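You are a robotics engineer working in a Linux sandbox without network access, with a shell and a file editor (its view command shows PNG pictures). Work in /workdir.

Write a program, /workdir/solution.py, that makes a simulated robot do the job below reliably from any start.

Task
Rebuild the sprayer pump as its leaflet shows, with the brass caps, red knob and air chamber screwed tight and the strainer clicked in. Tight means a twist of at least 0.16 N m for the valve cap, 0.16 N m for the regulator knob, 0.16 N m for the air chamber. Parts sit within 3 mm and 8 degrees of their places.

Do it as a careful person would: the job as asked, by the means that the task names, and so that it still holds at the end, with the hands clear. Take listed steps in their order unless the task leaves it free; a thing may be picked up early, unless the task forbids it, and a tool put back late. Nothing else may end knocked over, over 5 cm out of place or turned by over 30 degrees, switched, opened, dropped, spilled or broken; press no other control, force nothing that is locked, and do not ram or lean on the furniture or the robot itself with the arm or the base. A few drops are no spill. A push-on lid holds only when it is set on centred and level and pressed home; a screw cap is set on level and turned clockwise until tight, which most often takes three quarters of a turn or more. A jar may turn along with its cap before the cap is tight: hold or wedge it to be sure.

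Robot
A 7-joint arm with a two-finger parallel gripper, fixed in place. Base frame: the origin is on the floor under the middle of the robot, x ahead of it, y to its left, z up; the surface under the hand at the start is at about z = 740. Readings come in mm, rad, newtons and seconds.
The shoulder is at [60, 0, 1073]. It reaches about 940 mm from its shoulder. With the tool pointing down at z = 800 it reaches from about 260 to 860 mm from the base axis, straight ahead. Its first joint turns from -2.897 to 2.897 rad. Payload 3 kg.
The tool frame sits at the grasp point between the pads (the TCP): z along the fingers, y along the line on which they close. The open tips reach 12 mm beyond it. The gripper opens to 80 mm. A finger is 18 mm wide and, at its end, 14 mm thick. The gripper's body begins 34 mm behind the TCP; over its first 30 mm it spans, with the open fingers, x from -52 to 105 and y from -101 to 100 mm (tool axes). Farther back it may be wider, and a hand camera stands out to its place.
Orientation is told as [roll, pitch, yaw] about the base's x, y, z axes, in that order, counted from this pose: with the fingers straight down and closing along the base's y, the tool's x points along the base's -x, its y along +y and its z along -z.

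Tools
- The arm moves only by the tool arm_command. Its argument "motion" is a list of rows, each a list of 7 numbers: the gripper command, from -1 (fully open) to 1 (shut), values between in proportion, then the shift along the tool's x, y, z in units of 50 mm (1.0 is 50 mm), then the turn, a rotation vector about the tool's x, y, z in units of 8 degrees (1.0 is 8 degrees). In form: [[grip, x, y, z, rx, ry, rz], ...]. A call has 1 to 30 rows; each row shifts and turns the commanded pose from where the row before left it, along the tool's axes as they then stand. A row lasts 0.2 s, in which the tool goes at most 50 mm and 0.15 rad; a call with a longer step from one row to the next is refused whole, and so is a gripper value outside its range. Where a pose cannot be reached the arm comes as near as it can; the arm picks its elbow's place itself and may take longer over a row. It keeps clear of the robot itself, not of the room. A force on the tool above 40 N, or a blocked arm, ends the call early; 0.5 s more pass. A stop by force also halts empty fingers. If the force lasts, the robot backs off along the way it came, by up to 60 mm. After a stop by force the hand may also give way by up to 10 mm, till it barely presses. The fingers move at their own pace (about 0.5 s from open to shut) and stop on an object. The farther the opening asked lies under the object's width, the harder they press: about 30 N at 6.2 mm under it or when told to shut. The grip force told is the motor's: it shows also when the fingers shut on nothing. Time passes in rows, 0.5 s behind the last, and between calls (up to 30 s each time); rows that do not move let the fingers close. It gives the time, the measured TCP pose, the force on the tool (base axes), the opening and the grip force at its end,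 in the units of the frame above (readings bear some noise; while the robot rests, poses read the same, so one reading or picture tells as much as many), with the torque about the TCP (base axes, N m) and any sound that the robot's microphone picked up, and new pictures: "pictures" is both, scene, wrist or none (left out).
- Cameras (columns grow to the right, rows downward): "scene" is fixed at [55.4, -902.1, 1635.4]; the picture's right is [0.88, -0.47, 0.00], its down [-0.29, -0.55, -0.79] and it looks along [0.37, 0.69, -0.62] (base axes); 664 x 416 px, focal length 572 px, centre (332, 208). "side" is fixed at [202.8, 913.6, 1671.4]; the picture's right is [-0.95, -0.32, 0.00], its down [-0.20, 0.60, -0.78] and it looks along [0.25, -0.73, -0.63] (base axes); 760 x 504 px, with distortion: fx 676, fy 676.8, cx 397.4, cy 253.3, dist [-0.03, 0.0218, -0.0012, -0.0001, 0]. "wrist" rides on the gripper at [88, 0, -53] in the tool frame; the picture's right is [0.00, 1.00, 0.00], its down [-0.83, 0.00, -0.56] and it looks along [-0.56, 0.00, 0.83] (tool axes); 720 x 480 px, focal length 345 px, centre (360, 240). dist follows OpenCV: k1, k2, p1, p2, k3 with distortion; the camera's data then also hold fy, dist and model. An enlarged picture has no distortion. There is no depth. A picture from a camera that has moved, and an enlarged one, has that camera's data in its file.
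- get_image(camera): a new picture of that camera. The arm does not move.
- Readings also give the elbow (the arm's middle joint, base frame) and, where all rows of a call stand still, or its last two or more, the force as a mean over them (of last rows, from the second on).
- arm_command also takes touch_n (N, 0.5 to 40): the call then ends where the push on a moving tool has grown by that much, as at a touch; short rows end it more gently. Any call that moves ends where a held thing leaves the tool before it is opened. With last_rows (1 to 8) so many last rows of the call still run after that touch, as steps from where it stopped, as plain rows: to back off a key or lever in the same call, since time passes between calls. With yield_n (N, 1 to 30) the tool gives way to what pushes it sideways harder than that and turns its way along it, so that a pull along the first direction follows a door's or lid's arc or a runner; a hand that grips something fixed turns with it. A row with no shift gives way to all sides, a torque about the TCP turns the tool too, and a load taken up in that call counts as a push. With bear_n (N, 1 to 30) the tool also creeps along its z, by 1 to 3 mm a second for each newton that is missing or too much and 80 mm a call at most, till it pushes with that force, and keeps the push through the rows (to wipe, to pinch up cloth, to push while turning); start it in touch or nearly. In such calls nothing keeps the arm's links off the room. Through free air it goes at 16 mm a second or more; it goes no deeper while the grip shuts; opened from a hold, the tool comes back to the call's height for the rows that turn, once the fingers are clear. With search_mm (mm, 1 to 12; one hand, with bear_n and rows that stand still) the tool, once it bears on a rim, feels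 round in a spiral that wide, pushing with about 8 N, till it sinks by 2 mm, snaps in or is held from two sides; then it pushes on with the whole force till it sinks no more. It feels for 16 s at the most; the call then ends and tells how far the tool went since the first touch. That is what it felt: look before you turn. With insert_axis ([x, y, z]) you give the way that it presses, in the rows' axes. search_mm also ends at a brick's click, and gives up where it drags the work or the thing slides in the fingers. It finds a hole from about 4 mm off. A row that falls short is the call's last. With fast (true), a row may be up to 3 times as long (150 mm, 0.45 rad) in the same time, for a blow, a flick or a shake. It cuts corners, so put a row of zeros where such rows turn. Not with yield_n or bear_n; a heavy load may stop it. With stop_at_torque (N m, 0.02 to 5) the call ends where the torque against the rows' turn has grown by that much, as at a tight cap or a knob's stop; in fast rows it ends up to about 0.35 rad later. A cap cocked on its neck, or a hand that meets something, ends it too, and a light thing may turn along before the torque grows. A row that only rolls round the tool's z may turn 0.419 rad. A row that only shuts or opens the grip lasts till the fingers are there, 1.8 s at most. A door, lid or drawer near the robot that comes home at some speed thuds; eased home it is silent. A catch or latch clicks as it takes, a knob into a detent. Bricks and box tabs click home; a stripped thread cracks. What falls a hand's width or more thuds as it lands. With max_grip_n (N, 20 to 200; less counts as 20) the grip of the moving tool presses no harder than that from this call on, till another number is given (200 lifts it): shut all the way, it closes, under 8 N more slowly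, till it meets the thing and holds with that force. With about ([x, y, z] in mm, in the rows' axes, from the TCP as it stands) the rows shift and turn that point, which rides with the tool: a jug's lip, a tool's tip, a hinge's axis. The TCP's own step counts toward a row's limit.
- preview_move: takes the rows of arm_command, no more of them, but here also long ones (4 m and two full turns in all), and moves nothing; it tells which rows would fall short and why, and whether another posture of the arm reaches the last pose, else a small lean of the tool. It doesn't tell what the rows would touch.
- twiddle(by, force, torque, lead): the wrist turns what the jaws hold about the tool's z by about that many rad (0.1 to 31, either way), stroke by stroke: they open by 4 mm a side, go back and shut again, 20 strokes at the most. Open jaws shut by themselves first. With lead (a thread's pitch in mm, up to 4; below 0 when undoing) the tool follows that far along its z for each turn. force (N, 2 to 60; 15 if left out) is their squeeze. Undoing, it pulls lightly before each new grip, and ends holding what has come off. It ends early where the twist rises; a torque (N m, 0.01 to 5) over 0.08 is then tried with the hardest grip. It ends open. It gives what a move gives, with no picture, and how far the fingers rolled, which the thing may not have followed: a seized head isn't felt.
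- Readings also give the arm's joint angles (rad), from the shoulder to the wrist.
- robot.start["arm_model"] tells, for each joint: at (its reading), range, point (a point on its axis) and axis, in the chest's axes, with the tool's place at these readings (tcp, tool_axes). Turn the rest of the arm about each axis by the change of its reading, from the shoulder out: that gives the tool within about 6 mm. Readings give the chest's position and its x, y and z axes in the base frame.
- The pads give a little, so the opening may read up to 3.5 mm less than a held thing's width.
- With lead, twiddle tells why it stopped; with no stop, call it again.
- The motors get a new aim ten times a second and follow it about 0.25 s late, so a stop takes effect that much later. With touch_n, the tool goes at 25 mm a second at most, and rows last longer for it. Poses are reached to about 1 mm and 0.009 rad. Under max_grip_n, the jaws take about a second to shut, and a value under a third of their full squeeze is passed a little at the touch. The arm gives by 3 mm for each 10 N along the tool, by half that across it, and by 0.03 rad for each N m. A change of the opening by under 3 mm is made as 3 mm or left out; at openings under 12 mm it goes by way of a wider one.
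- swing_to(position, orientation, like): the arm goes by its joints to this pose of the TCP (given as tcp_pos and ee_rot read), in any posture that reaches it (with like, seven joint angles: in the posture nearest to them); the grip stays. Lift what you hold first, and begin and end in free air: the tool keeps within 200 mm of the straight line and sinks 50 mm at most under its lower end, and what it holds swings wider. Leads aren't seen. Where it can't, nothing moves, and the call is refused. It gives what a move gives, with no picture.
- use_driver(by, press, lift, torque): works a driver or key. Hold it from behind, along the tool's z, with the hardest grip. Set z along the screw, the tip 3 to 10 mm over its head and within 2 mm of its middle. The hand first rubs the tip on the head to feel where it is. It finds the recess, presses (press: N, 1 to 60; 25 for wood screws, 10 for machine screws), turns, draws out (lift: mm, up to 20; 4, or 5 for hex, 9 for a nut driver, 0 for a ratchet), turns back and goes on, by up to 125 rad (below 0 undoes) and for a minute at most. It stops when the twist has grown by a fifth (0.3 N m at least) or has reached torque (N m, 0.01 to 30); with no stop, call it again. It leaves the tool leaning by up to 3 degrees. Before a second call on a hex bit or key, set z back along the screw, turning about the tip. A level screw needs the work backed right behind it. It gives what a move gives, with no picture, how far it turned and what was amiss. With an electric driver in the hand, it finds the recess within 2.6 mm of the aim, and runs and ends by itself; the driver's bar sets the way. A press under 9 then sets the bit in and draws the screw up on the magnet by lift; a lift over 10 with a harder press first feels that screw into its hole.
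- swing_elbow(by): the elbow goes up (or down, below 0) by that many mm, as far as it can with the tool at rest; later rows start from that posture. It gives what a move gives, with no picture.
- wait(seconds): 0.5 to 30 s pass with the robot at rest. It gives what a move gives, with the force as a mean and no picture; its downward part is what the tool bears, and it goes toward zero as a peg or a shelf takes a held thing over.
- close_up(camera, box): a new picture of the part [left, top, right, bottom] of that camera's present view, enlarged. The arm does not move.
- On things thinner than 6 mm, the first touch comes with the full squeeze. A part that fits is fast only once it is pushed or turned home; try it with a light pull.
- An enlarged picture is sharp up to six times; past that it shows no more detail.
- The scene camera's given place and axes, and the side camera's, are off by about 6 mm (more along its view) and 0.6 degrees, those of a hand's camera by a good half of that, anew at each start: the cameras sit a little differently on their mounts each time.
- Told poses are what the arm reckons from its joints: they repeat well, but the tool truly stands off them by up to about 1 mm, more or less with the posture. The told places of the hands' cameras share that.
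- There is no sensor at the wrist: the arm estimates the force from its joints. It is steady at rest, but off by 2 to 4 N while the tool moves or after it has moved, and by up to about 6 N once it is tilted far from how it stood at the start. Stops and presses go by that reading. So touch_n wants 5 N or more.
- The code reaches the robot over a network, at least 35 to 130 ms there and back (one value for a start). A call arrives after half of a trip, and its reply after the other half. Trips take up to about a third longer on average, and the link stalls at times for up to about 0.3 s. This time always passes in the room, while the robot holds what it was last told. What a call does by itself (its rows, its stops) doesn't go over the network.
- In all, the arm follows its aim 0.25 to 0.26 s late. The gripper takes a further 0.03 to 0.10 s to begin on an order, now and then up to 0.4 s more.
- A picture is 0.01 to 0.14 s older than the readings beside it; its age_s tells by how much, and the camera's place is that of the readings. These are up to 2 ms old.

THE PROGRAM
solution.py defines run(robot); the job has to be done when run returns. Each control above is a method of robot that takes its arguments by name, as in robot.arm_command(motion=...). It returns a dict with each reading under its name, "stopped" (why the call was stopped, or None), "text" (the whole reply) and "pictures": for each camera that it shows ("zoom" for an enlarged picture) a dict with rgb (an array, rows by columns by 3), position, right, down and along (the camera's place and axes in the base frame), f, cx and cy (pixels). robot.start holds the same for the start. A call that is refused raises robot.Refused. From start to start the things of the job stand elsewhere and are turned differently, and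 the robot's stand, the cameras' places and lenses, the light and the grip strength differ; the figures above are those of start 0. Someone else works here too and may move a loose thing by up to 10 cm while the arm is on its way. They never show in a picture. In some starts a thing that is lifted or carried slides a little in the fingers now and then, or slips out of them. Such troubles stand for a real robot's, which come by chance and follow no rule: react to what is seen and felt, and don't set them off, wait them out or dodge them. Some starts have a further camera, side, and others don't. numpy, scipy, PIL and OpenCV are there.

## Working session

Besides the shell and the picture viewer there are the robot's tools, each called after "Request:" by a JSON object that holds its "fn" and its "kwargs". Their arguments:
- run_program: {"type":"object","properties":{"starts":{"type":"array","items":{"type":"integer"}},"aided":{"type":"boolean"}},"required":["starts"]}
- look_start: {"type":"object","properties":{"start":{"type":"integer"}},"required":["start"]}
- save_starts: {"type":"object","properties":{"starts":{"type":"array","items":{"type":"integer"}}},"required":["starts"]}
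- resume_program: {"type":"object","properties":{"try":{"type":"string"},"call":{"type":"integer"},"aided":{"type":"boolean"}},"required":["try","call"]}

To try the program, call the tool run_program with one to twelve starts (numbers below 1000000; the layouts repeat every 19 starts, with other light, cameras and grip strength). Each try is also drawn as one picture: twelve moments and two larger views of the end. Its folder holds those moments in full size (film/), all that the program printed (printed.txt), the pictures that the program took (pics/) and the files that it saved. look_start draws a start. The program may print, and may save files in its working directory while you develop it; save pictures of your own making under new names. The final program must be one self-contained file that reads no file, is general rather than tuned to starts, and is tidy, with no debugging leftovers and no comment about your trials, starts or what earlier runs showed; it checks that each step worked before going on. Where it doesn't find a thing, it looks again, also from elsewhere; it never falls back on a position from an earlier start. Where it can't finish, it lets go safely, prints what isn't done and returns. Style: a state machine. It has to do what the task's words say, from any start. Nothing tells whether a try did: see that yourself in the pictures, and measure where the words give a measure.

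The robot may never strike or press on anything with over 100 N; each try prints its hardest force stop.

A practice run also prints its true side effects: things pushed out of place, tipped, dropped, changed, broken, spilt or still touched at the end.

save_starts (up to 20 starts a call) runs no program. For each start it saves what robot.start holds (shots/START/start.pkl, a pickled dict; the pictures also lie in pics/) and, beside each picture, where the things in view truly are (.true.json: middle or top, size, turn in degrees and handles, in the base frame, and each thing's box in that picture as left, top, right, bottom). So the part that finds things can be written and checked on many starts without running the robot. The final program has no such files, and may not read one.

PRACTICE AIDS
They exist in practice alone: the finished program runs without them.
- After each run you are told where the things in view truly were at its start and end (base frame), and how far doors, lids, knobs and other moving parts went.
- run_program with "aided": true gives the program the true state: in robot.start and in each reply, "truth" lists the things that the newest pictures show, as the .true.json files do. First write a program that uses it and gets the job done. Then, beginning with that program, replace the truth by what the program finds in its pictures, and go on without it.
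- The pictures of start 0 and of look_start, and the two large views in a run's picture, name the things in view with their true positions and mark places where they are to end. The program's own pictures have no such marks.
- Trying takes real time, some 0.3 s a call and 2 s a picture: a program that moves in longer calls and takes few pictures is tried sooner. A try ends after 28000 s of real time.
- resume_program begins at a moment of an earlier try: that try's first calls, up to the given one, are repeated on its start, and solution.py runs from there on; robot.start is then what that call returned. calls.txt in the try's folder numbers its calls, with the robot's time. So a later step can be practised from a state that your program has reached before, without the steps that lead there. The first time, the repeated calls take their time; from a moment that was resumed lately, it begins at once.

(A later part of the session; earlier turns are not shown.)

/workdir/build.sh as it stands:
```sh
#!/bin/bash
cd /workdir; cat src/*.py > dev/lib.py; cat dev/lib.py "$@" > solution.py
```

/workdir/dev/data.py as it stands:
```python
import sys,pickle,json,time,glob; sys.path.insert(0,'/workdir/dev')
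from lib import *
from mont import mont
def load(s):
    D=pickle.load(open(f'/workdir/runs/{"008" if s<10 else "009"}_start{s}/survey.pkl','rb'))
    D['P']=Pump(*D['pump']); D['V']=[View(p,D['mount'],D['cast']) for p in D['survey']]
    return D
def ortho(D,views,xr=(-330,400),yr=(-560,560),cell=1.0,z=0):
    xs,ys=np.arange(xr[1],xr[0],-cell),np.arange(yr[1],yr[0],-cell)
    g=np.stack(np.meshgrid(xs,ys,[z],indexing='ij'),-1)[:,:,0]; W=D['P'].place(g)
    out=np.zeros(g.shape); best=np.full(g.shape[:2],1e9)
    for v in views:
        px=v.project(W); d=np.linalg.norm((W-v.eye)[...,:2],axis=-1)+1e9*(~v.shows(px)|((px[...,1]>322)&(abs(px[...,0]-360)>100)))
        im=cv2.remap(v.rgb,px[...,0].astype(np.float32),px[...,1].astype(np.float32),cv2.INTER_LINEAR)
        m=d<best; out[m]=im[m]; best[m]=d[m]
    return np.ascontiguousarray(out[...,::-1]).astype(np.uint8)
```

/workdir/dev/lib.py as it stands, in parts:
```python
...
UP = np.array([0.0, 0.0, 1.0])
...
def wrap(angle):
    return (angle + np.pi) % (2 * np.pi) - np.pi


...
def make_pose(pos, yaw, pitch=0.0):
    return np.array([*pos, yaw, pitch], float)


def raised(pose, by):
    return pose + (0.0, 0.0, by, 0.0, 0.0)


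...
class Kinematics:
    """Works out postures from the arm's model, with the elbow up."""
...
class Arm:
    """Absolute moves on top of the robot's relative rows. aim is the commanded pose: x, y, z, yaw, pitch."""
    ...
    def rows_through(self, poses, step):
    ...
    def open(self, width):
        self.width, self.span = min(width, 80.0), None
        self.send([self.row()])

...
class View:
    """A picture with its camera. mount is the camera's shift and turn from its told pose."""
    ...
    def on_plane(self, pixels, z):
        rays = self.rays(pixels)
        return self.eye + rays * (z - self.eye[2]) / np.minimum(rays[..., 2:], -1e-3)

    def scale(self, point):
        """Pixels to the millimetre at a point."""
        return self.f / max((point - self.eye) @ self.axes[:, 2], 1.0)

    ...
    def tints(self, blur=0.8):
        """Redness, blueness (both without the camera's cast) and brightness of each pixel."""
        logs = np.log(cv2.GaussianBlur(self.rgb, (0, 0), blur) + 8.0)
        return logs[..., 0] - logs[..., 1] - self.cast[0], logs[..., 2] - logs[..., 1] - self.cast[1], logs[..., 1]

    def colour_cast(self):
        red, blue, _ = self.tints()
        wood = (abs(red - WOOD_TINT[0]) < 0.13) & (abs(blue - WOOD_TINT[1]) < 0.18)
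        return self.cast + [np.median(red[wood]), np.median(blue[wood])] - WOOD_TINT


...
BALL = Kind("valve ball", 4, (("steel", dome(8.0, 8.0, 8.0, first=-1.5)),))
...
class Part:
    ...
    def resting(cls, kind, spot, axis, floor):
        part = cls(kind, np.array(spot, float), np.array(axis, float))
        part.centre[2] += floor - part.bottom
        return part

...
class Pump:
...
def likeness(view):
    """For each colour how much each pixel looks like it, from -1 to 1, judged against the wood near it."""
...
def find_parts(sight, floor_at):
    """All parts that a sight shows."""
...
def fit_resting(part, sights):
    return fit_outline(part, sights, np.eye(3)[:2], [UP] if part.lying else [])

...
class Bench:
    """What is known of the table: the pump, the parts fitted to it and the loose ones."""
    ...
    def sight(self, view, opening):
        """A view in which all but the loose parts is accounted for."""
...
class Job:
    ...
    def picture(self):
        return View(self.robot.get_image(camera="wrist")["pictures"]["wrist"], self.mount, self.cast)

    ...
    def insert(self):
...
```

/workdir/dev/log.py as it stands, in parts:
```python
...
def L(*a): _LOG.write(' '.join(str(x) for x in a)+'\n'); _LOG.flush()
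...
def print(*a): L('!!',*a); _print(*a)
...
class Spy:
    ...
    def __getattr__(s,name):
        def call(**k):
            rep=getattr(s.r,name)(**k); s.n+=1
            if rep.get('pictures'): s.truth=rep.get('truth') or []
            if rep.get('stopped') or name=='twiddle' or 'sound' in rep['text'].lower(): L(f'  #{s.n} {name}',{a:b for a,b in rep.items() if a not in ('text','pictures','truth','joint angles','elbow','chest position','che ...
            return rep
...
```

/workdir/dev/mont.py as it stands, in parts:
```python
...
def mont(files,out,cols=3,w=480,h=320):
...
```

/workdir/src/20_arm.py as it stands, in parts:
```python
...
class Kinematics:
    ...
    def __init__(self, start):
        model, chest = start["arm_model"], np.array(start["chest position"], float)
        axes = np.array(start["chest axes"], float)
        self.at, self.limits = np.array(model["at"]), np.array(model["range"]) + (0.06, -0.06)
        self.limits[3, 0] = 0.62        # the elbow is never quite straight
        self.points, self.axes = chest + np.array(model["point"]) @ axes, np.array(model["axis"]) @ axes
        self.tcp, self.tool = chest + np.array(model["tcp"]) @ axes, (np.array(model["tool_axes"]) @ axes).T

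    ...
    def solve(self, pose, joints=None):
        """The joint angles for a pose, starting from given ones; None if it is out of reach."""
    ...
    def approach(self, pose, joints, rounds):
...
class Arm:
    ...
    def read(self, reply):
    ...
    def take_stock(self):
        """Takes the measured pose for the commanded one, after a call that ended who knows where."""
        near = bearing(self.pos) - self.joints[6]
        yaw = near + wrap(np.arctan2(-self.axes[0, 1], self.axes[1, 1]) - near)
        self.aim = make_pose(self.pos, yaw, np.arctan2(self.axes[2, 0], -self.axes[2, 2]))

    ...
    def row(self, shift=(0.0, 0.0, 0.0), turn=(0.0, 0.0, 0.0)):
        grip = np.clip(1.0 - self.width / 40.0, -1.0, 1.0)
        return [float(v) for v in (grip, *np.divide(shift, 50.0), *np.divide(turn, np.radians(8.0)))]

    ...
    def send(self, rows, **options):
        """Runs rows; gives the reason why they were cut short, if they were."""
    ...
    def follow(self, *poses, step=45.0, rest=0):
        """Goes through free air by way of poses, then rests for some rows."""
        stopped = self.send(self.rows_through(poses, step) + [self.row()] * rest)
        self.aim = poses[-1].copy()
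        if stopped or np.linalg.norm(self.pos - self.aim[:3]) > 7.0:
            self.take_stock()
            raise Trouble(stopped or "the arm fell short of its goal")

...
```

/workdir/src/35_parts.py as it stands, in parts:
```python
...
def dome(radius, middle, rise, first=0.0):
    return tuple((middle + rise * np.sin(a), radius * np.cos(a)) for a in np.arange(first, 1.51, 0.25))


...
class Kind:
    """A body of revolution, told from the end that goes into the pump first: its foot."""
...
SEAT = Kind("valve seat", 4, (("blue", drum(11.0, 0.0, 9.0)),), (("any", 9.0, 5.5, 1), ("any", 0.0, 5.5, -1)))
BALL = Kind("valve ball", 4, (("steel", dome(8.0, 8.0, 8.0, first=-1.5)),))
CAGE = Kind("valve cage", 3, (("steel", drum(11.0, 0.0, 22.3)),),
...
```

```bash
cd /workdir && ls runs/010_start0 runs/010_start0/pics | head -70 | tr '\n' ' '; echo; ls runs/010_start1/pics | tr '\n' ' '; cat dev/mont.py
```

```text
runs/010_start0: calls.txt film film.png log.txt pics printed.txt rec.pkl solution.py  runs/010_start0/pics: 000_scene.json 000_scene.png 000_side.json 000_side.png 000_wrist.json 000_wrist.png 006_zoom.json 006_zoom.png 009_zoom.json 009_zoom.png 012_zoom.json 012_zoom.png 016_zoom.json 016_zoom.png 020_wrist.json 020_wrist.png 022_wrist.json 022_wrist.png 025_wrist.json 025_wrist.png 028_wrist.json 028_wrist.png 031_wrist.json 031_wrist.png 033_wrist.json 033_wrist.png 037_wrist.json 037_wrist.png 038_zoom.json 038_zoom.png 042_zoom.json 042_zoom.png 054_zoom.json 054_zoom.png 057_zoom.json 057_zoom.png 066_zoom.json 066_zoom.png 069_wrist.json 069_wrist.png 070_zoom.json 070_zoom.png 074_zoom.json 074_zoom.png 087_zoom.json 087_zoom.png 090_zoom.json 090_zoom.png 103_zoom.json 103_zoom.png 106_wrist.json 106_wrist.png 107_zoom.json 107_zoom.png 111_zoom.json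 111_zoom.png 115_wrist.json 115_wrist.png 116_zoom.json 
000_scene.json 000_scene.png 000_side.json 000_side.png 000_wrist.json 000_wrist.png 006_zoom.json 006_zoom.png 009_zoom.json 009_zoom.png 012_zoom.json 012_zoom.png 016_zoom.json 016_zoom.png 020_wrist.json 020_wrist.png 022_wrist.json 022_wrist.png 025_wrist.json 025_wrist.png 028_wrist.json 028_wrist.png 031_wrist.json 031_wrist.png 033_wrist.json 033_wrist.png 037_wrist.json 037_wrist.png 038_zoom.json 038_zoom.png 042_zoom.json 042_zoom.png 051_zoom.json 051_zoom.png 055_zoom.json 055_zoom.png 068_zoom.json 068_zoom.png 071_wrist.json 071_wrist.png 072_zoom.json 072_zoom.png 076_zoom.json 076_zoom.png 088_zoom.json 088_zoom.png 091_zoom.json 091_zoom.png 104_zoom.json 104_zoom.png 108_wrist.json 108_wrist.png 109_zoom.json 109_zoom.png 113_zoom.json 113_zoom.png 125_zoom.json 125_zoom.png 129_zoom.json 129_zoom.png 137_zoom.json 137_zoom.png 139_wrist.json 139_wrist.png 140_zoom.json 140_zoom.png 144_zoom.json 144_zoom.png 153_zoom.json 153_zoom.png 156_zoom.json 156_zoom.png 168_zoom.json 168_zoom.png 171_wrist.json 171_wrist.png 172_zoom.json 172_zoom.png 175_zoom.json 175_zoom.png 186_zoom.json 186_zoom.png 190_zoom.json 190_zoom.png 198_zoom.json 198_zoom.png 201_wrist.json 201_wrist.png 202_zoom.json 202_zoom.png 205_zoom.json 205_zoom.png 216_zoom.json 216_zoom.png 219_zoom.json 219_zoom.png 229_zoom.json 229_zoom.png 232_wrist.json 232_wrist.png 233_zoom.json 233_zoom.png 236_wrist.json 236_wrist.png 237_zoom.json 237_zoom.png 239_wrist.json 239_wrist.png 240_zoom.json 240_zoom.png 243_wrist.json 243_wrist.png 245_wrist.json 245_wrist.png 248_wrist.json 248_wrist.png 251_wrist.json 251_wrist.png 253_wrist.json 253_wrist.png 255_wrist.json 255_wrist.png 259_wrist.json 259_wrist.png 260_zoom.json 260_zoom.png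 262_wrist.json 262_wrist.png 263_zoom.json 263_zoom.png 265_wrist.json 265_wrist.png 266_zoom.json 266_zoom.png 269_wrist.json 269_wrist.png 272_wrist.json 272_wrist.png 274_wrist.json 274_wrist.png 277_wrist.json 277_wrist.png 279_wrist.json 279_wrist.png 281_wrist.json 281_wrist.png 285_wrist.json 285_wrist.png 286_zoom.json 286_zoom.png 288_wrist.json 288_wrist.png 289_zoom.json 289_zoom.png 291_wrist.json 291_wrist.png 292_zoom.json 292_zoom.png 295_wrist.json 295_wrist.png 297_wrist.json 297_wrist.png 300_wrist.json 300_wrist.png 303_wrist.json 303_wrist.png 305_wrist.json 305_wrist.png 307_wrist.json 307_wrist.png 311_wrist.json 311_wrist.png 312_zoom.json 312_zoom.png 314_wrist.json 314_wrist.png 315_zoom.json 315_zoom.png 317_wrist.json 317_wrist.png 318_zoom.json 318_zoom.png import sys,cv2,numpy as np
def mont(files,out,cols=3,w=480,h=320):
    ims=[]
    for f in files:
        im=cv2.imread(f) if isinstance(f,str) else f
        im=cv2.resize(im,(w,h),interpolation=cv2.INTER_AREA)
        if isinstance(f,str): cv2.putText(im,f.split('/')[-1][:-4],(4,14),0,0.5,(255,255,255),1)
        ims.append(im)
    while len(ims)%cols: ims.append(ims[0]*0)
    cv2.imwrite(out,np.vstack([np.hstack(ims[i:i+cols]) for i in range(0,len(ims),cols)]))
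if __name__=='__main__':
    mont(sys.argv[4:],sys.argv[1],int(sys.argv[2]),int(sys.argv[3]),int(sys.argv[3])*2//3)
```

```bash
cd /workdir && P=runs/010_start1/pics; python dev/mont.py pics/a.png 3 440 $P/172_zoom.png $P/202_zoom.png $P/233_zoom.png $P/237_zoom.png $P/240_zoom.png $P/236_wrist.png $P/198_zoom.png $P/186_zoom.png $P/190_zoom.png
```

```text
(no output)
```

View /workdir/pics/a.png

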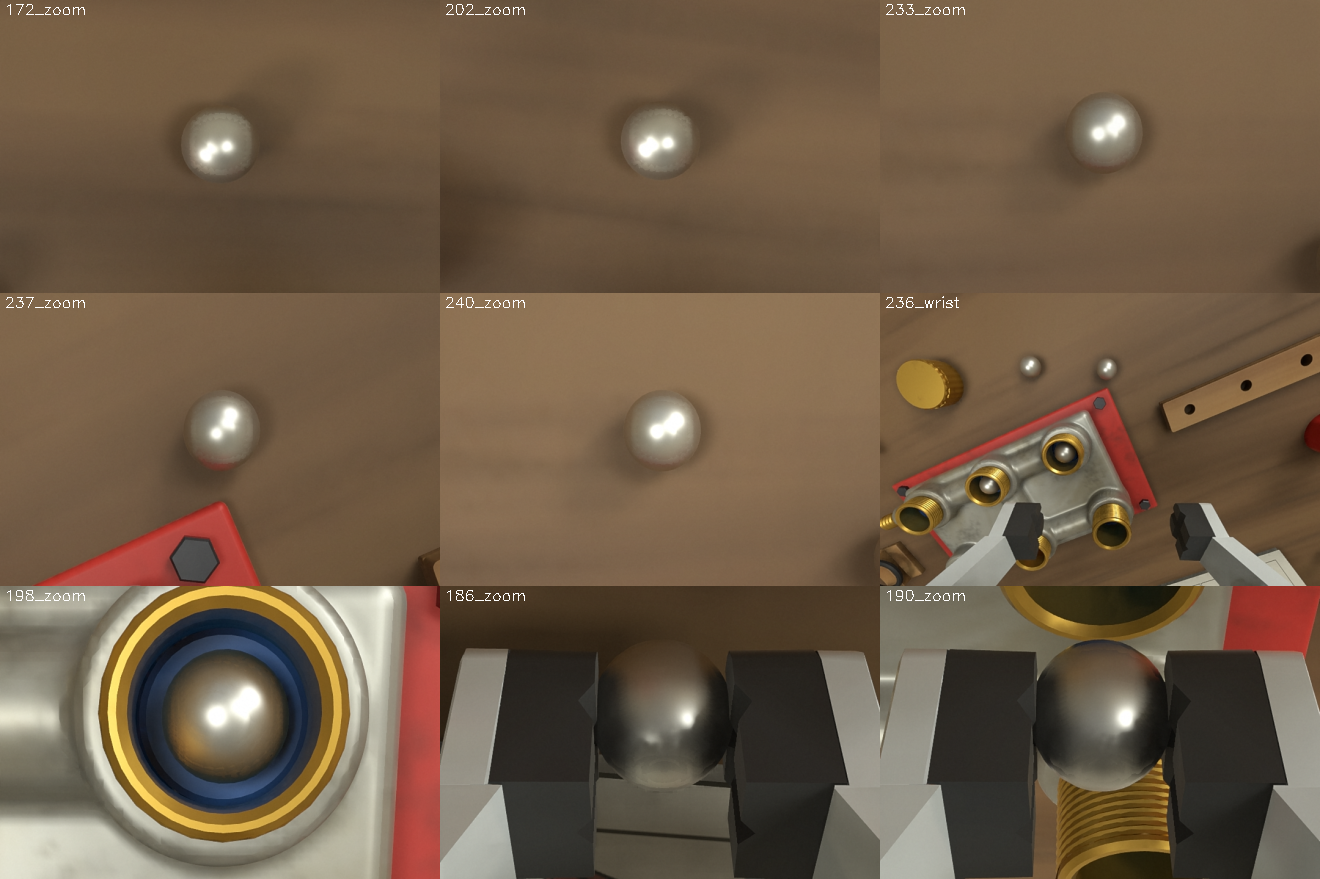

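```bash
cd /workdir && cat > dev/pic.py <<'E'
import json,cv2,numpy as np
def pic(path):
    d=json.load(open(path[:-4]+'.json')); d={k:(np.array(v) if isinstance(v,list) else v) for k,v in d.items()}
    d['rgb']=cv2.imread(path)[...,::-1].copy(); return d
E
cat runs/010_start1/pics/233_zoom.json; echo; cat > /tmp/a.py <<'E'
import sys; sys.path.insert(0,'dev')
from lib import *; from pic import pic; from mont import mont
P='runs/010_start1/pics/'
cast=View(pic(P+'000_wrist.png')).colour_cast()
ims=[]
for n in ['172_zoom','202_zoom','233_zoom','237_zoom']:
    v=View(pic(P+n+'.png'),np.zeros(6),cast); L=likeness(v)
    red,blue,light=v.tints()
    c=(slice(140,340),slice(210,510))
    ims+=[v.picture['rgb'][c][...,::-1].copy(),cv2.cvtColor(((L['steel'][c]+1)*127).astype(np.uint8),8),cv2.cvtColor(np.clip((red-blue)[c]*400,0,255).astype(np.uint8),8),cv2.cvtColor(np.clip((light[c]-np.median(light))*300+128,0,255).astype(np.uint8),8)]
mont(ims,'pics/a.png',4,300,200)
E
python /tmp/a.py; python dev/mont.py pics/b.png 3 440 runs/010_start0/pics/107_zoom.png runs/010_start0/pics/111_zoom.png runs/010_start0/pics/115_wrist.png runs/010_start0/pics/116_zoom.png runs/010_start0/film/*1[01]*.png; ls runs/010_start0/film; ls runs/010_start0/pics | tail -8
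```

```text
{"position": [564.4, -47.1, 929.0], "right": [0.0094, 1.0, -0.001], "down": [0.9555, -0.0087, 0.295], "along": [0.295, -0.0038, -0.9555], "f": 1324.5, "cx": 327.4, "cy": 660.5, "age_s": 0.025}
00_0s.png
01_13s.png
02_27s.png
03_55s.png
04_67s.png
05_78s.png
06_90s.png
07_102s.png
08_114s.png
09_138s.png
10_154s.png
11_162s.png
115_wrist.json
115_wrist.png
116_zoom.json
116_zoom.png
118_wrist.json
118_wrist.png
119_zoom.json
119_zoom.png
```

View /workdir/pics/a.png

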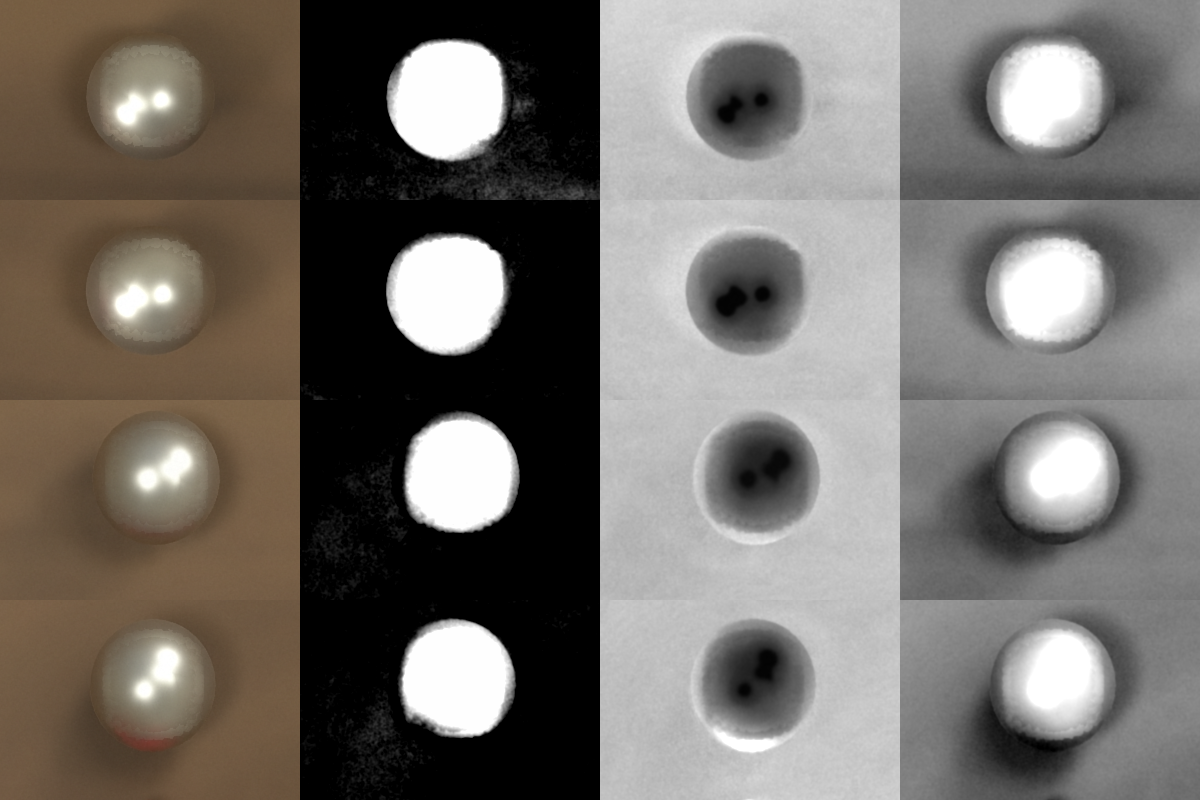

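```bash
cd /workdir && cat > /tmp/a.py <<'E'
import sys,pickle; sys.path.insert(0,'dev')
from lib import *; from pic import pic; from mont import mont
D='runs/010_start1/'; P=D+'pics/'
R=pickle.load(open(D+'rec.pkl','rb')); mount=R['rec'][0]['mount']; cast=R['rec'][0]['cast']
b=Bench(Pump(*R['pump']))
for n in ['172_zoom','202_zoom','233_zoom','237_zoom','240_zoom']:
    v=View(pic(P+n+'.png'),mount,cast); s=b.sight(v,60.)
    print(n,[(p.kind.name,np.round(p.centre,1).tolist(),round(p.match,2)) for p in find_parts(s,b.floor_at)], v.scale(v.on_plane(np.array([360,240]),748)).round(1))
    p=Part.resting(BALL,v.on_plane(np.array([360,240]),748),UP,740.)
    q,a=fit_resting(p,[s]); print(np.round(q.centre,1),a)
E
python /tmp/a.py
```

```text
172_zoom [('valve ball', [790.0, 38.4, 748.1], 0.64)] 8.0
[790.   38.5 748. ] 0.7058823529411765
202_zoom [('valve ball', [750.8, 95.7, 748.1], 0.54)] 8.1
[750.8  95.6 748. ] 0.5490196078431373
233_zoom [('valve ball', [563.4, -46.3, 748.1], 0.37)] 7.9
[563.9 -45.5 748. ] 0.40384615384615385
237_zoom [('valve ball', [589.0, 7.6, 748.1], 0.42)] 7.8
[589.    7.6 748. ] 0.40384615384615385
240_zoom [('valve ball', [563.2, -46.4, 748.1], 0.37)] 7.9
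[563.7 -45.7 748. ] 0.36538461538461536
```

View /workdir/pics/b.png

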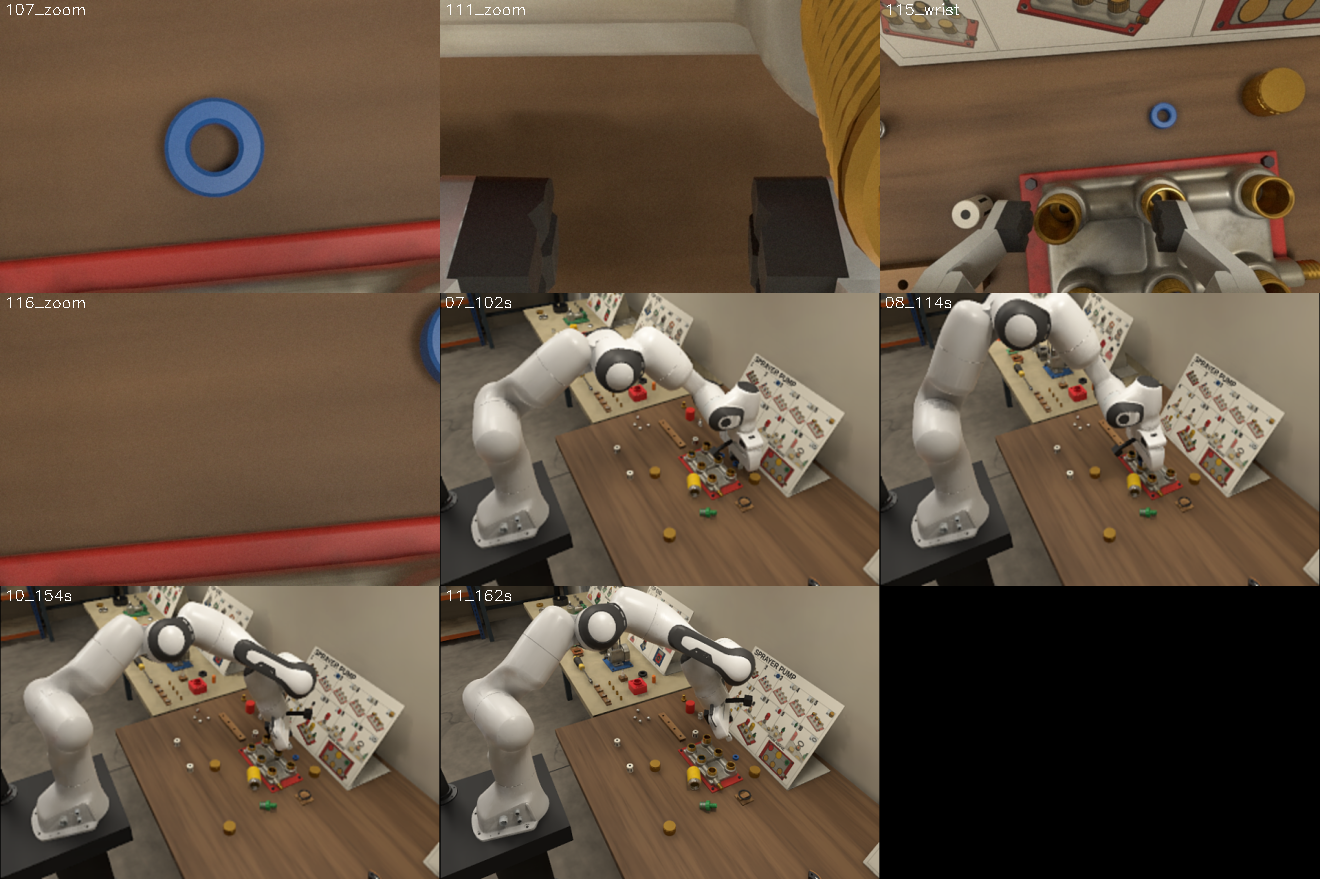

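```bash
cd /workdir && cat > /tmp/r.py <<'E'

def run(robot):
    arm=Arm(robot); k=Kinematics(robot.start) if 'arm_model' in robot.start else None
    print(robot.start['text'][:900]); print(np.round(arm.aim,2))
    r=robot.preview_move(motion=arm.rows_through([raised(arm.aim,60.)],15.)); print(r['text'][:600])
    r=robot.arm_command(motion=arm.rows_through([raised(arm.aim,60.)],15.)); print(r['text'][:900])
E
./build.sh /tmp/r.py; sed -n 96,101p runs/010_start0/calls.txt; python -c "
import pickle;s=pickle.load(open('shots/0/start.pkl','rb'));print(s['arm_model']['range'])"
```

```text
96 147.9 s arm_command
97 148.0 s get_image
98 148.2 s close_up
99 150.8 s arm_command
100 151.8 s arm_command
101 152.6 s arm_command
[[-2.86234, 2.86234], [-1.72788, 1.72788], [-2.86234, 2.86234], [0.10472, 3.03687], [-2.86234, 2.86234], [-0.57596, 3.12414], [-3.64774, 2.07694]]
```

Request:
{"fn": "resume_program", "kwargs": {"try": "010_start0", "call": 99}}

```text
start 0: the program ran to its end; ended at 152 s after 2 calls; force stops 0; side effects: none; picture: runs/011_start0/film.png
truly, at the start (base frame, mm): valve seat middle [767.0, -125.0, 744.0], turned 46.0 degrees; valve ball middle [550.0, 207.0, 748.0], turned 165.0 degrees; valve seat middle [826.0, 132.0, 744.0], turned 154.0 degrees; valve ball middle [587.0, 209.0, 748.0], turned -107.0 degrees; valve seat middle [747.0, -66.0, 744.0], turned 153.0 degrees; valve ball middle [572.0, 274.0, 748.0], turned -109.0 degrees; valve seat middle [775.0, 20.0, 744.0], turned -170.0 degrees; valve ball middle [541.0, 237.0, 748.0], turned -92.0 degrees; valve cage middle [421.0, 131.0, 751.0], turned 94.0 degrees; valve cage middle [700.0, 39.0, 751.0], turned 45.0 degrees; valve cage middle [410.0,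 -8.0, 751.0], turned -4.0 degrees; regulator plunger middle [779.0, 258.0, 754.0], turned -142.0 degrees; regulator spring middle [777.0, 125.0, 751.0], turned 44.0 degrees; sealing ring middle [680.0, -285.0, 757.0], turned -90.0 degrees; valve cap middle [491.0, -37.0, 751.0], turned -106.0 degrees; valve cap middle [774.0, -218.0, 751.0], turned -17.0 degrees
truly, at the end (base frame, mm): valve seat middle [630.0, -110.0, 766.0], turned 41.0 degrees; valve ball middle [550.0, 207.0, 748.0], turned 165.0 degrees; valve seat middle [826.0, 132.0, 744.0], turned 154.0 degrees; valve ball middle [587.0, 209.0, 748.0], turned -107.0 degrees; valve seat middle [765.0, -127.0, 744.0], turned 156.0 degrees; valve ball middle [572.0, 274.0, 748.0], turned -109.0 degrees; valve seat middle [630.0, -46.0, 766.0], turned -177.0 degrees; valve ball middle [541.0, 237.0, 748.0], turned -92.0 degrees; valve cage middle [421.0, 131.0, 751.0], turned 94.0 degrees; valve cage middle [700.0, 39.0, 751.0], turned 45.0 degrees; valve cage middle [410.0, -8.0, 751.0], turned -4.0 degrees; regulator plunger middle [779.0, 258.0, 754.0], turned -142.0 degrees; regulator spring middle [777.0, 125.0, 751.0], turned 44.0 degrees; sealing ring middle [680.0, -285.0, 757.0], turned -90.0 degrees; valve cap middle [491.0, -37.0, 751.0], turned -106.0 degrees; valve cap middle [774.0, -218.0, 751.0], turned -17.0 degrees
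time_s: 150.8
tcp_pos: [729.2, -120.3, 823.9]
ee_rot: [-0.006, 0.506, 2.477]
wrist_force: [2.6, -0.2, 1.1]
ft_torque: [-0.01, 0.24, -0.16]
opening: 34.5
gripper_force: 0.1
joint angles: [0.216, 1.033, -0.541, 1.201, -2.857, -0.571, 0.471]
elbow: [370.1, 23.9, 1174.0]
out of reach, approached as far as the arm can: row 6 (row 6: joint 5, 6 at its end (1 is at the shoulder); short by 4.0 mm and 0.122 rad)
joints allow a turn about the tool's z of: [1.745, -4.014]
chest position: [-0.2, -0.0, 1073.0]
chest axes: [[1.0, 0.0, 0.0], [0.0, 1.0, 0.0], [0.0, 0.0, 1.0]]
[ 7.292e+02 -1.203e+02  8.239e+02  2.480e+00  5.100e-01]
would fall short: row 1, 2, 3, 4 (row 1: joint 5, 6 at its end (1 is at the shoulder); short by 6.0 mm and 0.0 rad; another posture of the arm reaches the last pose)
time_s: 151.7
tcp_pos: [729.0, -120.0, 833.0]
ee_rot: [-0.005, 0.508, 2.478]
wrist_force: [3.1, 0.4, 1.3]
ft_torque: [-0.03, -0.15, -0.18]
opening: 34.5
gripper_force: 0.0
joint angles: [0.22, 1.016, -0.546, 1.208, -2.857, -0.579, 0.464]
elbow: [367.9, 24.9, 1179.0]
out of reach, approached as far as the arm can: row 1 (row 1: joint 5, 6 at its end (1 is at the shoulder); short by 6.0 mm and 0.0 rad)
joints allow a turn about the tool's z of: [1.745, -4.014]
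chest position: [-0.2, -0.0, 1073.0]
chest axes: [[1.0, 0.0, 0.0], [0.0, 1.0, 0.0], [0.0, 0.0, 1.0]]
```

```bash
cd /workdir && python - <<'E'
import re
def sub(f,a,b):
    s=open(f).read(); assert a in s,(f,a); open(f,'w').write(s.replace(a,b))
sub('src/20_arm.py','''        self.limits[3, 0] = 0.62        # the elbow is never quite straight
''','''        self.limits[3:6, 0], self.limits[4, 1] = (0.62, -1.5, 0.3), 1.5     # neither elbow nor wrist is ever straight
''')
sub('src/35_parts.py','''BALL = Kind("valve ball", 4, (("steel", dome(8.0, 8.0, 8.0, first=-1.5)),))''',
'''# A ball's edge mirrors the table, so it looks a little smaller than its 16 mm.
BALL = Kind("valve ball", 4, (("steel", ((0.0, 0.1), *dome(7.3, 8.0, 7.3, first=-1.5), (16.0, 0.1))),))''')
sub('dev/log.py',"if rep.get('stopped') or name=='twiddle'","if rep.get('stopped') or name=='twiddle' or 'out of reach' in rep['text']")
sub('dev/log.py',"'joint angles','elbow'","'joints allow a turn about the tool\\'s z of','elbow'")
E
./build.sh dev/log.py; python /tmp/a.py; cat dev/t10.py; time python dev/t10.py 3 4 5 7 12 2>&1 | cut -c1-400
```

```text
172_zoom [('valve ball', [789.9, 38.9, 748.1], 0.85)] 8.0
[789.9  38.9 748. ] 0.8260869565217391
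202_zoom [('valve ball', [750.4, 96.0, 748.1], 0.87)] 8.1
[750.4  96.  748. ] 0.9347826086956522
233_zoom [('valve ball', [562.8, -45.8, 748.1], 0.78)] 7.9
[562.8 -45.8 748. ] 0.875
237_zoom [('valve ball', [588.6, 8.4, 748.1], 0.79)] 7.8
[588.6   8.4 748. ] 0.8958333333333334
240_zoom [('valve ball', [562.6, -45.9, 748.1], 0.78)] 7.9
[562.6 -45.9 748. ] 0.8958333333333334
from data import *
import sys
for s in map(int,sys.argv[1:]):
    D=load(s); B=Bench(D['P']); B.leaflet=Leaflet.find([Sight(v,80) for v in D['V'][1:4]],D['P'])
    for v in D['V']: B.update(B.sight(v,80))
    K=Kinematics(pickle.load(open(f'/workdir/shots/{s}/start.pkl','rb'))); PL=Planner(K,B); out=[]; t0=time.time(); extra=len(B.loose)-20; miss=[k.name for k in B.missing()]
    for kind in KINDS:
        for p in B.stock(kind):
            g=PL.grasp(p); n=kind.name.split()[-1]
            if g is None: out.append(f'{n}:NONE@{B.pump.local(p.centre).round()[:2]}r{apart(p.centre,(60,0)):.0f}')
            elif g.purpose is not Purpose.FIT:
                B.loose.remove(p); held=in_hand(p,g.pose[:3],tool_axes(*g.pose[3:]))
                try: q=PL.put_down(held,g.purpose,raised(g.pose,20)); r=f'{q[3]-bearing(q):.1f}/{q[4]:.2f}/h{q[2]-740:.0f}'
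                except Trouble: r='NOROOM'
                (g.purpose is Purpose.STAND and r!='NOROOM') or out.append(f'{n}:{g.purpose.name[:2]} r{apart(p.centre,(60,0)):.0f} {g.pose[3]-bearing(p.centre):.1f}/{g.pose[4]:.1f}>{r}')
            
            if p in B.loose: B.loose.remove(p)
    print(s,f'{time.time()-t0:.0f}s',extra,miss,' | '.join(out),flush=True)
3 85s 0 [] ball:SH r775 -0.6/-0.2>-0.6/-0.20/h15 | cage:SH r842 -0.3/-0.3>-0.6/-0.30/h16 | cage:SH r470 0.1/0.1>0.1/0.10/h15 | cage:SH r412 0.1/0.2>0.1/0.20/h15 | cap:SH r467 0.1/0.1>0.1/0.10/h15 | cap:NONE@[ 195. -248.]r856 | plunger:SH r404 1.0/0.1>NOROOM | chamber:SH r740 -1.2/0.0>-0.6/0.00/h31
4 7s 0 [] cage:SH r453 0.1/0.1>0.1/0.10/h19 | cap:SH r819 0.1/-0.1>1.1/-0.10/h21 | knob:SH r459 0.1/0.1>0.1/0.10/h15 | chamber:SH r882 2.7/0.7>2.2/0.70/h26
5 6s 0 [] seat:SH r491 0.1/0.1>0.1/0.10/h15 | cage:SH r807 -1.0/-0.1>-1.3/-0.10/h20 | cap:SH r476 0.1/0.1>0.1/0.10/h15 | spring:SH r884 2.9/0.7>2.2/0.70/h17 | chamber:NONE@[  88. -354.]r893
7 9s 0 [] seat:SH r790 0.1/0.0>-0.3/0.00/h14 | ball:SH r830 0.1/-0.2>0.8/-0.20/h16 | ball:SH r858 -2.4/0.7>-2.0/0.70/h17 | ball:SH r810 0.4/-0.1>0.8/-0.10/h15 | cage:SH r790 0.1/0.0>0.1/0.00/h14 | cap:SH r876 2.9/0.6>1.5/0.60/h17 | spring:SH r804 0.1/-0.1>-0.3/-0.10/h15 | knob:SH r401 0.1/0.1>0.1/0.10/h37
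12 5s 0 [] cap:SH r472 0.1/0.1>0.1/0.10/h16 | cap:SH r871 -2.4/0.9>-2.0/0.90/h22 | knob:SH r874 2.7/0.6>2.2/0.60/h25
real	2m11.052s
user	2m6.898s
sys	0m0.527s
```

```bash
cd /workdir && python - <<'E'
def sub(f,a,b):
    s=open(f).read(); assert a in s,(f,a); open(f,'w').write(s.replace(a,b))
sub('src/20_arm.py','''        self.limits[3:6, 0], self.limits[4, 1] = (0.62, -1.5, 0.3), 1.5     # neither elbow nor wrist is ever straight
''','''        self.limits[3:5, 0], self.limits[4, 1] = (0.62, -1.5), 1.5     # the elbow is never straight, the wrist never flips
''')
E
cat > /tmp/r.py <<'E'

def run(robot):
    arm=Arm(robot); k=Kinematics(robot.start); f=open('log.txt','w')
    R=lambda x: np.round(x,2).tolist() if x is not None else None
    b=0.25
    for r in (400.,540.,700.):
        for dy in (1.57,2.3,2.8,3.14,3.5,-1.57):
            p=make_pose((60+r*np.cos(b),r*np.sin(b),900.),b+dy)
            try:
                arm.follow(p,rest=1); j=k.solve(p)
                for pitch in (0.3,0.6,0.9,0.0):
                    q=p.copy(); q[4]=pitch
                    for t in (0.33,0.66,1.0): j=k.approach(arm.aim+(q-arm.aim)*t,j,30)[0]
                    arm.follow(q,rest=1)
                    print(r,dy,pitch,R(arm.joints[[2,4,5]]),R(j[[2,4,5]]),R(None if k.solve(q) is None else k.solve(q)[[2,4,5]]),file=f,flush=True)
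            except Trouble as t:
                print(r,dy,pitch,'short',R(arm.joints),file=f,flush=True)
                robot.swing_to(position=[*p[:2],1000.],orientation=[0,0,float(wrap(p[3]))],like=k.solve(raised(p,100)).tolist()); arm.send([arm.row()]); arm.take_stock()
E
./build.sh /tmp/r.py
```

```text
(no output)
```

Request:
{"fn": "run_program", "kwargs": {"starts": [0], "aided": true}}

```text
start 0: the program ran to its end; ended at 167 s after 89 calls; force stops 0; side effects: none; picture: runs/012_start0/film.png
truly, at the start (base frame, mm): valve seat middle [767.0, -125.0, 744.0], turned 46.0 degrees; valve ball middle [550.0, 207.0, 748.0], turned 165.0 degrees; valve seat middle [826.0, 132.0, 744.0], turned 154.0 degrees; valve ball middle [587.0, 209.0, 748.0], turned -107.0 degrees; valve seat middle [747.0, -66.0, 744.0], turned 153.0 degrees; valve ball middle [572.0, 274.0, 748.0], turned -109.0 degrees; valve seat middle [775.0, 20.0, 744.0], turned -170.0 degrees; valve ball middle [541.0, 237.0, 748.0], turned -92.0 degrees; valve cage middle [421.0, 131.0, 751.0], turned 94.0 degrees; valve cage middle [700.0, 39.0, 751.0], turned 45.0 degrees; valve cage middle [410.0, -8.0, 751.0], turned -4.0 degrees; regulator plunger middle [779.0, 258.0, 754.0], turned -142.0 degrees; regulator spring middle [777.0, 125.0, 751.0], turned 44.0 degrees; sealing ring middle [680.0, -285.0, 757.0], turned -90.0 degrees; valve cap middle [491.0, -37.0, 751.0], turned -106.0 degrees; valve cap middle [774.0, -218.0, 751.0], turned -17.0 degrees
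truly, at the end (base frame, mm): valve seat middle [767.0, -125.0, 744.0], turned 46.0 degrees; valve ball middle [550.0, 207.0, 748.0], turned 165.0 degrees; valve seat middle [826.0, 132.0, 744.0], turned 154.0 degrees; valve ball middle [587.0, 209.0, 748.0], turned -107.0 degrees; valve seat middle [747.0, -66.0, 744.0], turned 153.0 degrees; valve ball middle [572.0, 274.0, 748.0], turned -109.0 degrees; valve seat middle [775.0, 20.0, 744.0], turned -170.0 degrees; valve ball middle [541.0, 237.0, 748.0], turned -92.0 degrees; valve cage middle [421.0, 131.0, 751.0], turned 94.0 degrees; valve cage middle [700.0, 39.0, 751.0], turned 45.0 degrees; valve cage middle [410.0, -8.0, 751.0], turned -4.0 degrees; regulator plunger middle [779.0, 258.0, 754.0], turned -142.0 degrees; regulator spring middle [777.0, 125.0, 751.0], turned 44.0 degrees; sealing ring middle [680.0, -285.0, 757.0], turned -90.0 degrees; valve cap middle [491.0, -37.0, 751.0], turned -106.0 degrees; valve cap middle [774.0, -218.0, 751.0], turned -17.0 degrees
```

```bash
cd /workdir && cat runs/012_start0/log.txt | tr -d ',' | awk '{print}' | paste - - | cut -c1-170
```

```text
400.0 1.57 0.3 [-0.28 -0.56 0.65] [0.02 -0.52 0.63] [0.05 -0.51 0.63]	400.0 1.57 0.6 [-0.18 -0.82 0.87] [0.04 -0.82 0.87] [0.09 -0.81 0.86]
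400.0 1.57 0.9 [-0.11 -0.96 1.13] [0.05 -0.96 1.14] [0.11 -0.97 1.15]	400.0 1.57 0.0 [-0.36 -0.07 0.53] [0.01 0.0 0.53] [0.0 0.0 0.53]
400.0 2.3 0.3 [-0.25 -0.76 0.36] [0.03 -0.68 0.35] [0.06 -0.67 0.34]	400.0 2.3 0.6 [-0.11 -1.42 0.46] [0.05 -1.4 0.45] [0.14 -1.39 0.44]
400.0 2.3 0.9 [-0.0 -1.71 0.75] [1.4 -1.5 0.23] None	400.0 2.3 0.0 [-0.46 -0.11 0.53] [0.87 0.25 0.55] [0.0 0.0 0.53]
400.0 2.8 0.3 [-0.35 -0.7 0.18] [0.03 -0.54 0.15] [0.05 -0.52 0.14]	400.0 2.8 0.6 [-0.18 -2.08 0.15] [1.43 -1.0 -0.52] [1.43 -1.0 -0.52]
400.0 2.8 0.9 [-0.14 -2.49 0.49] [1.86 -0.0 -0.52] None	400.0 2.8 0.0 [-0.41 -0.1 0.54] [1.48 1.02 0.9] [0.0 0.0 0.53]
400.0 3.14 0.3 [-0.37 -0.34 0.09] [0.0 -0.0 0.08] [0.0 -0.0 0.08]	400.0 3.14 0.6 [0.84 -0.05 -0.46] [0.01 0.0 -0.46] None
400.0 3.14 0.9 [0.87 0.07 -0.57] [-0.01 0.0 -0.52] None	400.0 3.14 0.0 [-0.3 -0.0 0.85] [0.01 0.0 0.53] [0.0 0.0 0.53]
400.0 3.5 0.3 [-0.32 0.14 0.5] [-0.69 0.03 0.12] [-0.69 0.03 0.12]	400.0 3.5 0.6 [-1.06 0.02 0.07] [-1.59 -0.44 -0.36] None
400.0 3.5 0.9 [-1.63 -0.17 -0.39] [-2.18 -0.4 -0.52] None	400.0 3.5 0.0 [-1.37 -0.1 0.86] [-1.43 -0.82 0.74] [0.0 0.0 0.53]
400.0 -1.57 0.3 [-0.93 0.35 0.91] [-0.02 0.52 0.63] [-0.05 0.51 0.63]	400.0 -1.57 0.6 [-1.03 0.72 1.12] [-0.04 0.82 0.87] [-0.09 0.81 0.86]
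400.0 -1.57 0.9 [-0.96 0.98 1.41] [-0.05 0.97 1.14] [-0.11 0.97 1.15]	400.0 -1.57 0.0 [-0.93 -0.03 0.86] [-0.01 -0.0 0.53] [0.0 0.0 0.53]
540.0 1.57 0.0 short [0.69 0.43 -0.46 2.07 0.23 0.95 -1.73]	540.0 2.3 0.3 [-0.1 -0.51 0.43] [-0.03 -0.54 0.44] [0.01 -0.55 0.44]
540.0 2.3 0.6 [-0.27 -1.19 0.42] [-0.05 -1.23 0.46] [0.02 -1.25 0.48]	540.0 2.3 0.9 [-0.29 -1.63 0.65] [-0.96 -1.5 0.45] None
540.0 2.3 0.0 [0.03 -0.01 0.66] [-0.66 0.29 0.68] [-0.0 0.0 0.65]	540.0 2.8 0.3 [-0.01 -0.35 0.25] [-0.02 -0.36 0.25] [-0.0 -0.37 0.26]
540.0 2.8 0.6 [-0.79 -1.64 -0.06] [-1.15 -1.5 -0.25] [-1.15 -1.49 -0.25]	540.0 2.8 0.9 [-0.44 -2.46 0.34] [-1.05 -0.01 -0.52] None
540.0 2.8 0.0 [0.06 -0.02 0.66] [-0.66 0.29 0.68] [-0.0 0.0 0.65]	540.0 3.14 0.3 [0.1 -0.07 0.2] [-0.0 -0.0 0.2] [-0.0 -0.0 0.2]
540.0 3.14 0.6 [-0.06 -0.1 -0.28] [-0.01 -0.0 -0.29] [-0.01 -0.0 -0.29]	540.0 3.14 0.9 [0.03 0.0 -0.56] [-0.01 -0.0 -0.52] None
540.0 3.14 0.0 [0.03 -0.01 0.84] [-0.01 0.0 0.65] [-0.0 0.0 0.65]	540.0 3.5 0.3 [0.25 0.14 0.44] [0.53 0.05 0.24] [0.53 0.05 0.24]
540.0 3.5 0.6 [0.93 0.04 0.02] [0.89 -0.1 -0.2] [0.89 -0.1 -0.2]	540.0 3.5 0.9 [0.93 -0.25 -0.41] [0.82 -0.3 -0.52] None
540.0 3.5 0.0 [0.89 -0.43 0.9] [0.76 -0.35 0.69] [-0.0 0.0 0.65]	540.0 -1.57 0.3 [0.2 0.3 0.89] [0.02 0.45 0.74] [-0.02 0.46 0.74]
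540.0 -1.57 0.6 [0.28 0.57 1.01] [0.03 0.76 0.93] [-0.03 0.77 0.94]	540.0 -1.57 0.9 [0.32 0.78 1.18] [0.03 0.95 1.18] [-0.04 0.97 1.2]
540.0 -1.57 0.0 [0.15 -0.05 0.84] [-0.0 0.0 0.65] [-0.0 0.0 0.65]	700.0 1.57 0.0 short [-0.17 0.84 0.57 1.41 -0.45 1.16 -1.34]
700.0 2.3 0.3 [-0.0 -0.38 0.65] [-0.03 -0.36 0.64] [-0.01 -0.37 0.65]	700.0 2.3 0.6 [-0.26 -0.78 0.48] [-0.09 -0.9 0.54] [-0.05 -0.92 0.55]
700.0 2.3 0.9 [-0.57 -1.17 0.44] [-0.12 -1.41 0.64] [-0.06 -1.44 0.66]	700.0 2.3 0.0 [0.13 -0.11 0.92] [-0.01 0.01 0.92] [-0.0 0.0 0.92]
700.0 2.8 0.3 [0.13 -0.36 0.49] [-0.02 -0.2 0.48] [-0.01 -0.21 0.48]	700.0 2.8 0.6 [-0.28 -0.68 0.09] [-0.13 -0.87 0.14] [-0.12 -0.88 0.15]
700.0 2.8 0.9 [-1.06 -0.65 -0.37] [-1.28 -1.02 -0.52] [-1.28 -1.02 -0.52]	700.0 2.8 0.0 [0.3 -0.23 0.93] [-1.32 -1.5 -0.52] [-0.0 0.0 0.92]
700.0 3.14 0.3 [0.31 -0.34 0.47] [-0.0 -0.0 0.44] [-0.0 -0.0 0.44]	700.0 3.14 0.6 [0.08 -0.52 -0.01] [-0.0 -0.0 -0.03] [-0.0 -0.0 -0.03]
700.0 3.14 0.9 [-0.41 -0.38 -0.51] [-0.01 -0.0 -0.49] [-0.01 -0.0 -0.49]	700.0 3.14 0.0 [0.44 -0.34 0.95] [0.0 -0.0 0.92] [-0.0 0.0 0.92]
700.0 3.5 0.3 [0.56 -0.39 0.52] [0.16 0.07 0.47] [0.16 0.07 0.47]	700.0 3.5 0.6 [0.58 -0.43 0.06] [0.51 -0.07 0.05] [0.51 -0.07 0.05]
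700.0 3.5 0.9 [0.57 -0.49 -0.34] [0.69 -0.26 -0.34] [0.69 -0.26 -0.34]	700.0 3.5 0.0 [0.58 -0.47 0.99] [0.35 -0.27 0.94] [-0.0 0.0 0.92]
700.0 -1.57 0.3 [-0.17 0.48 1.01] [0.03 0.34 0.97] [0.01 0.36 0.97]	700.0 -1.57 0.6 [-0.06 0.7 1.14] [0.05 0.64 1.11] [0.02 0.66 1.12]
700.0 -1.57 0.9 [0.04 0.88 1.31] [0.07 0.87 1.3] [0.02 0.9 1.32]	700.0 -1.57 0.0 [-0.3 0.23 0.93] [0.0 -0.0 0.92] [-0.0 0.0 0.92]
```

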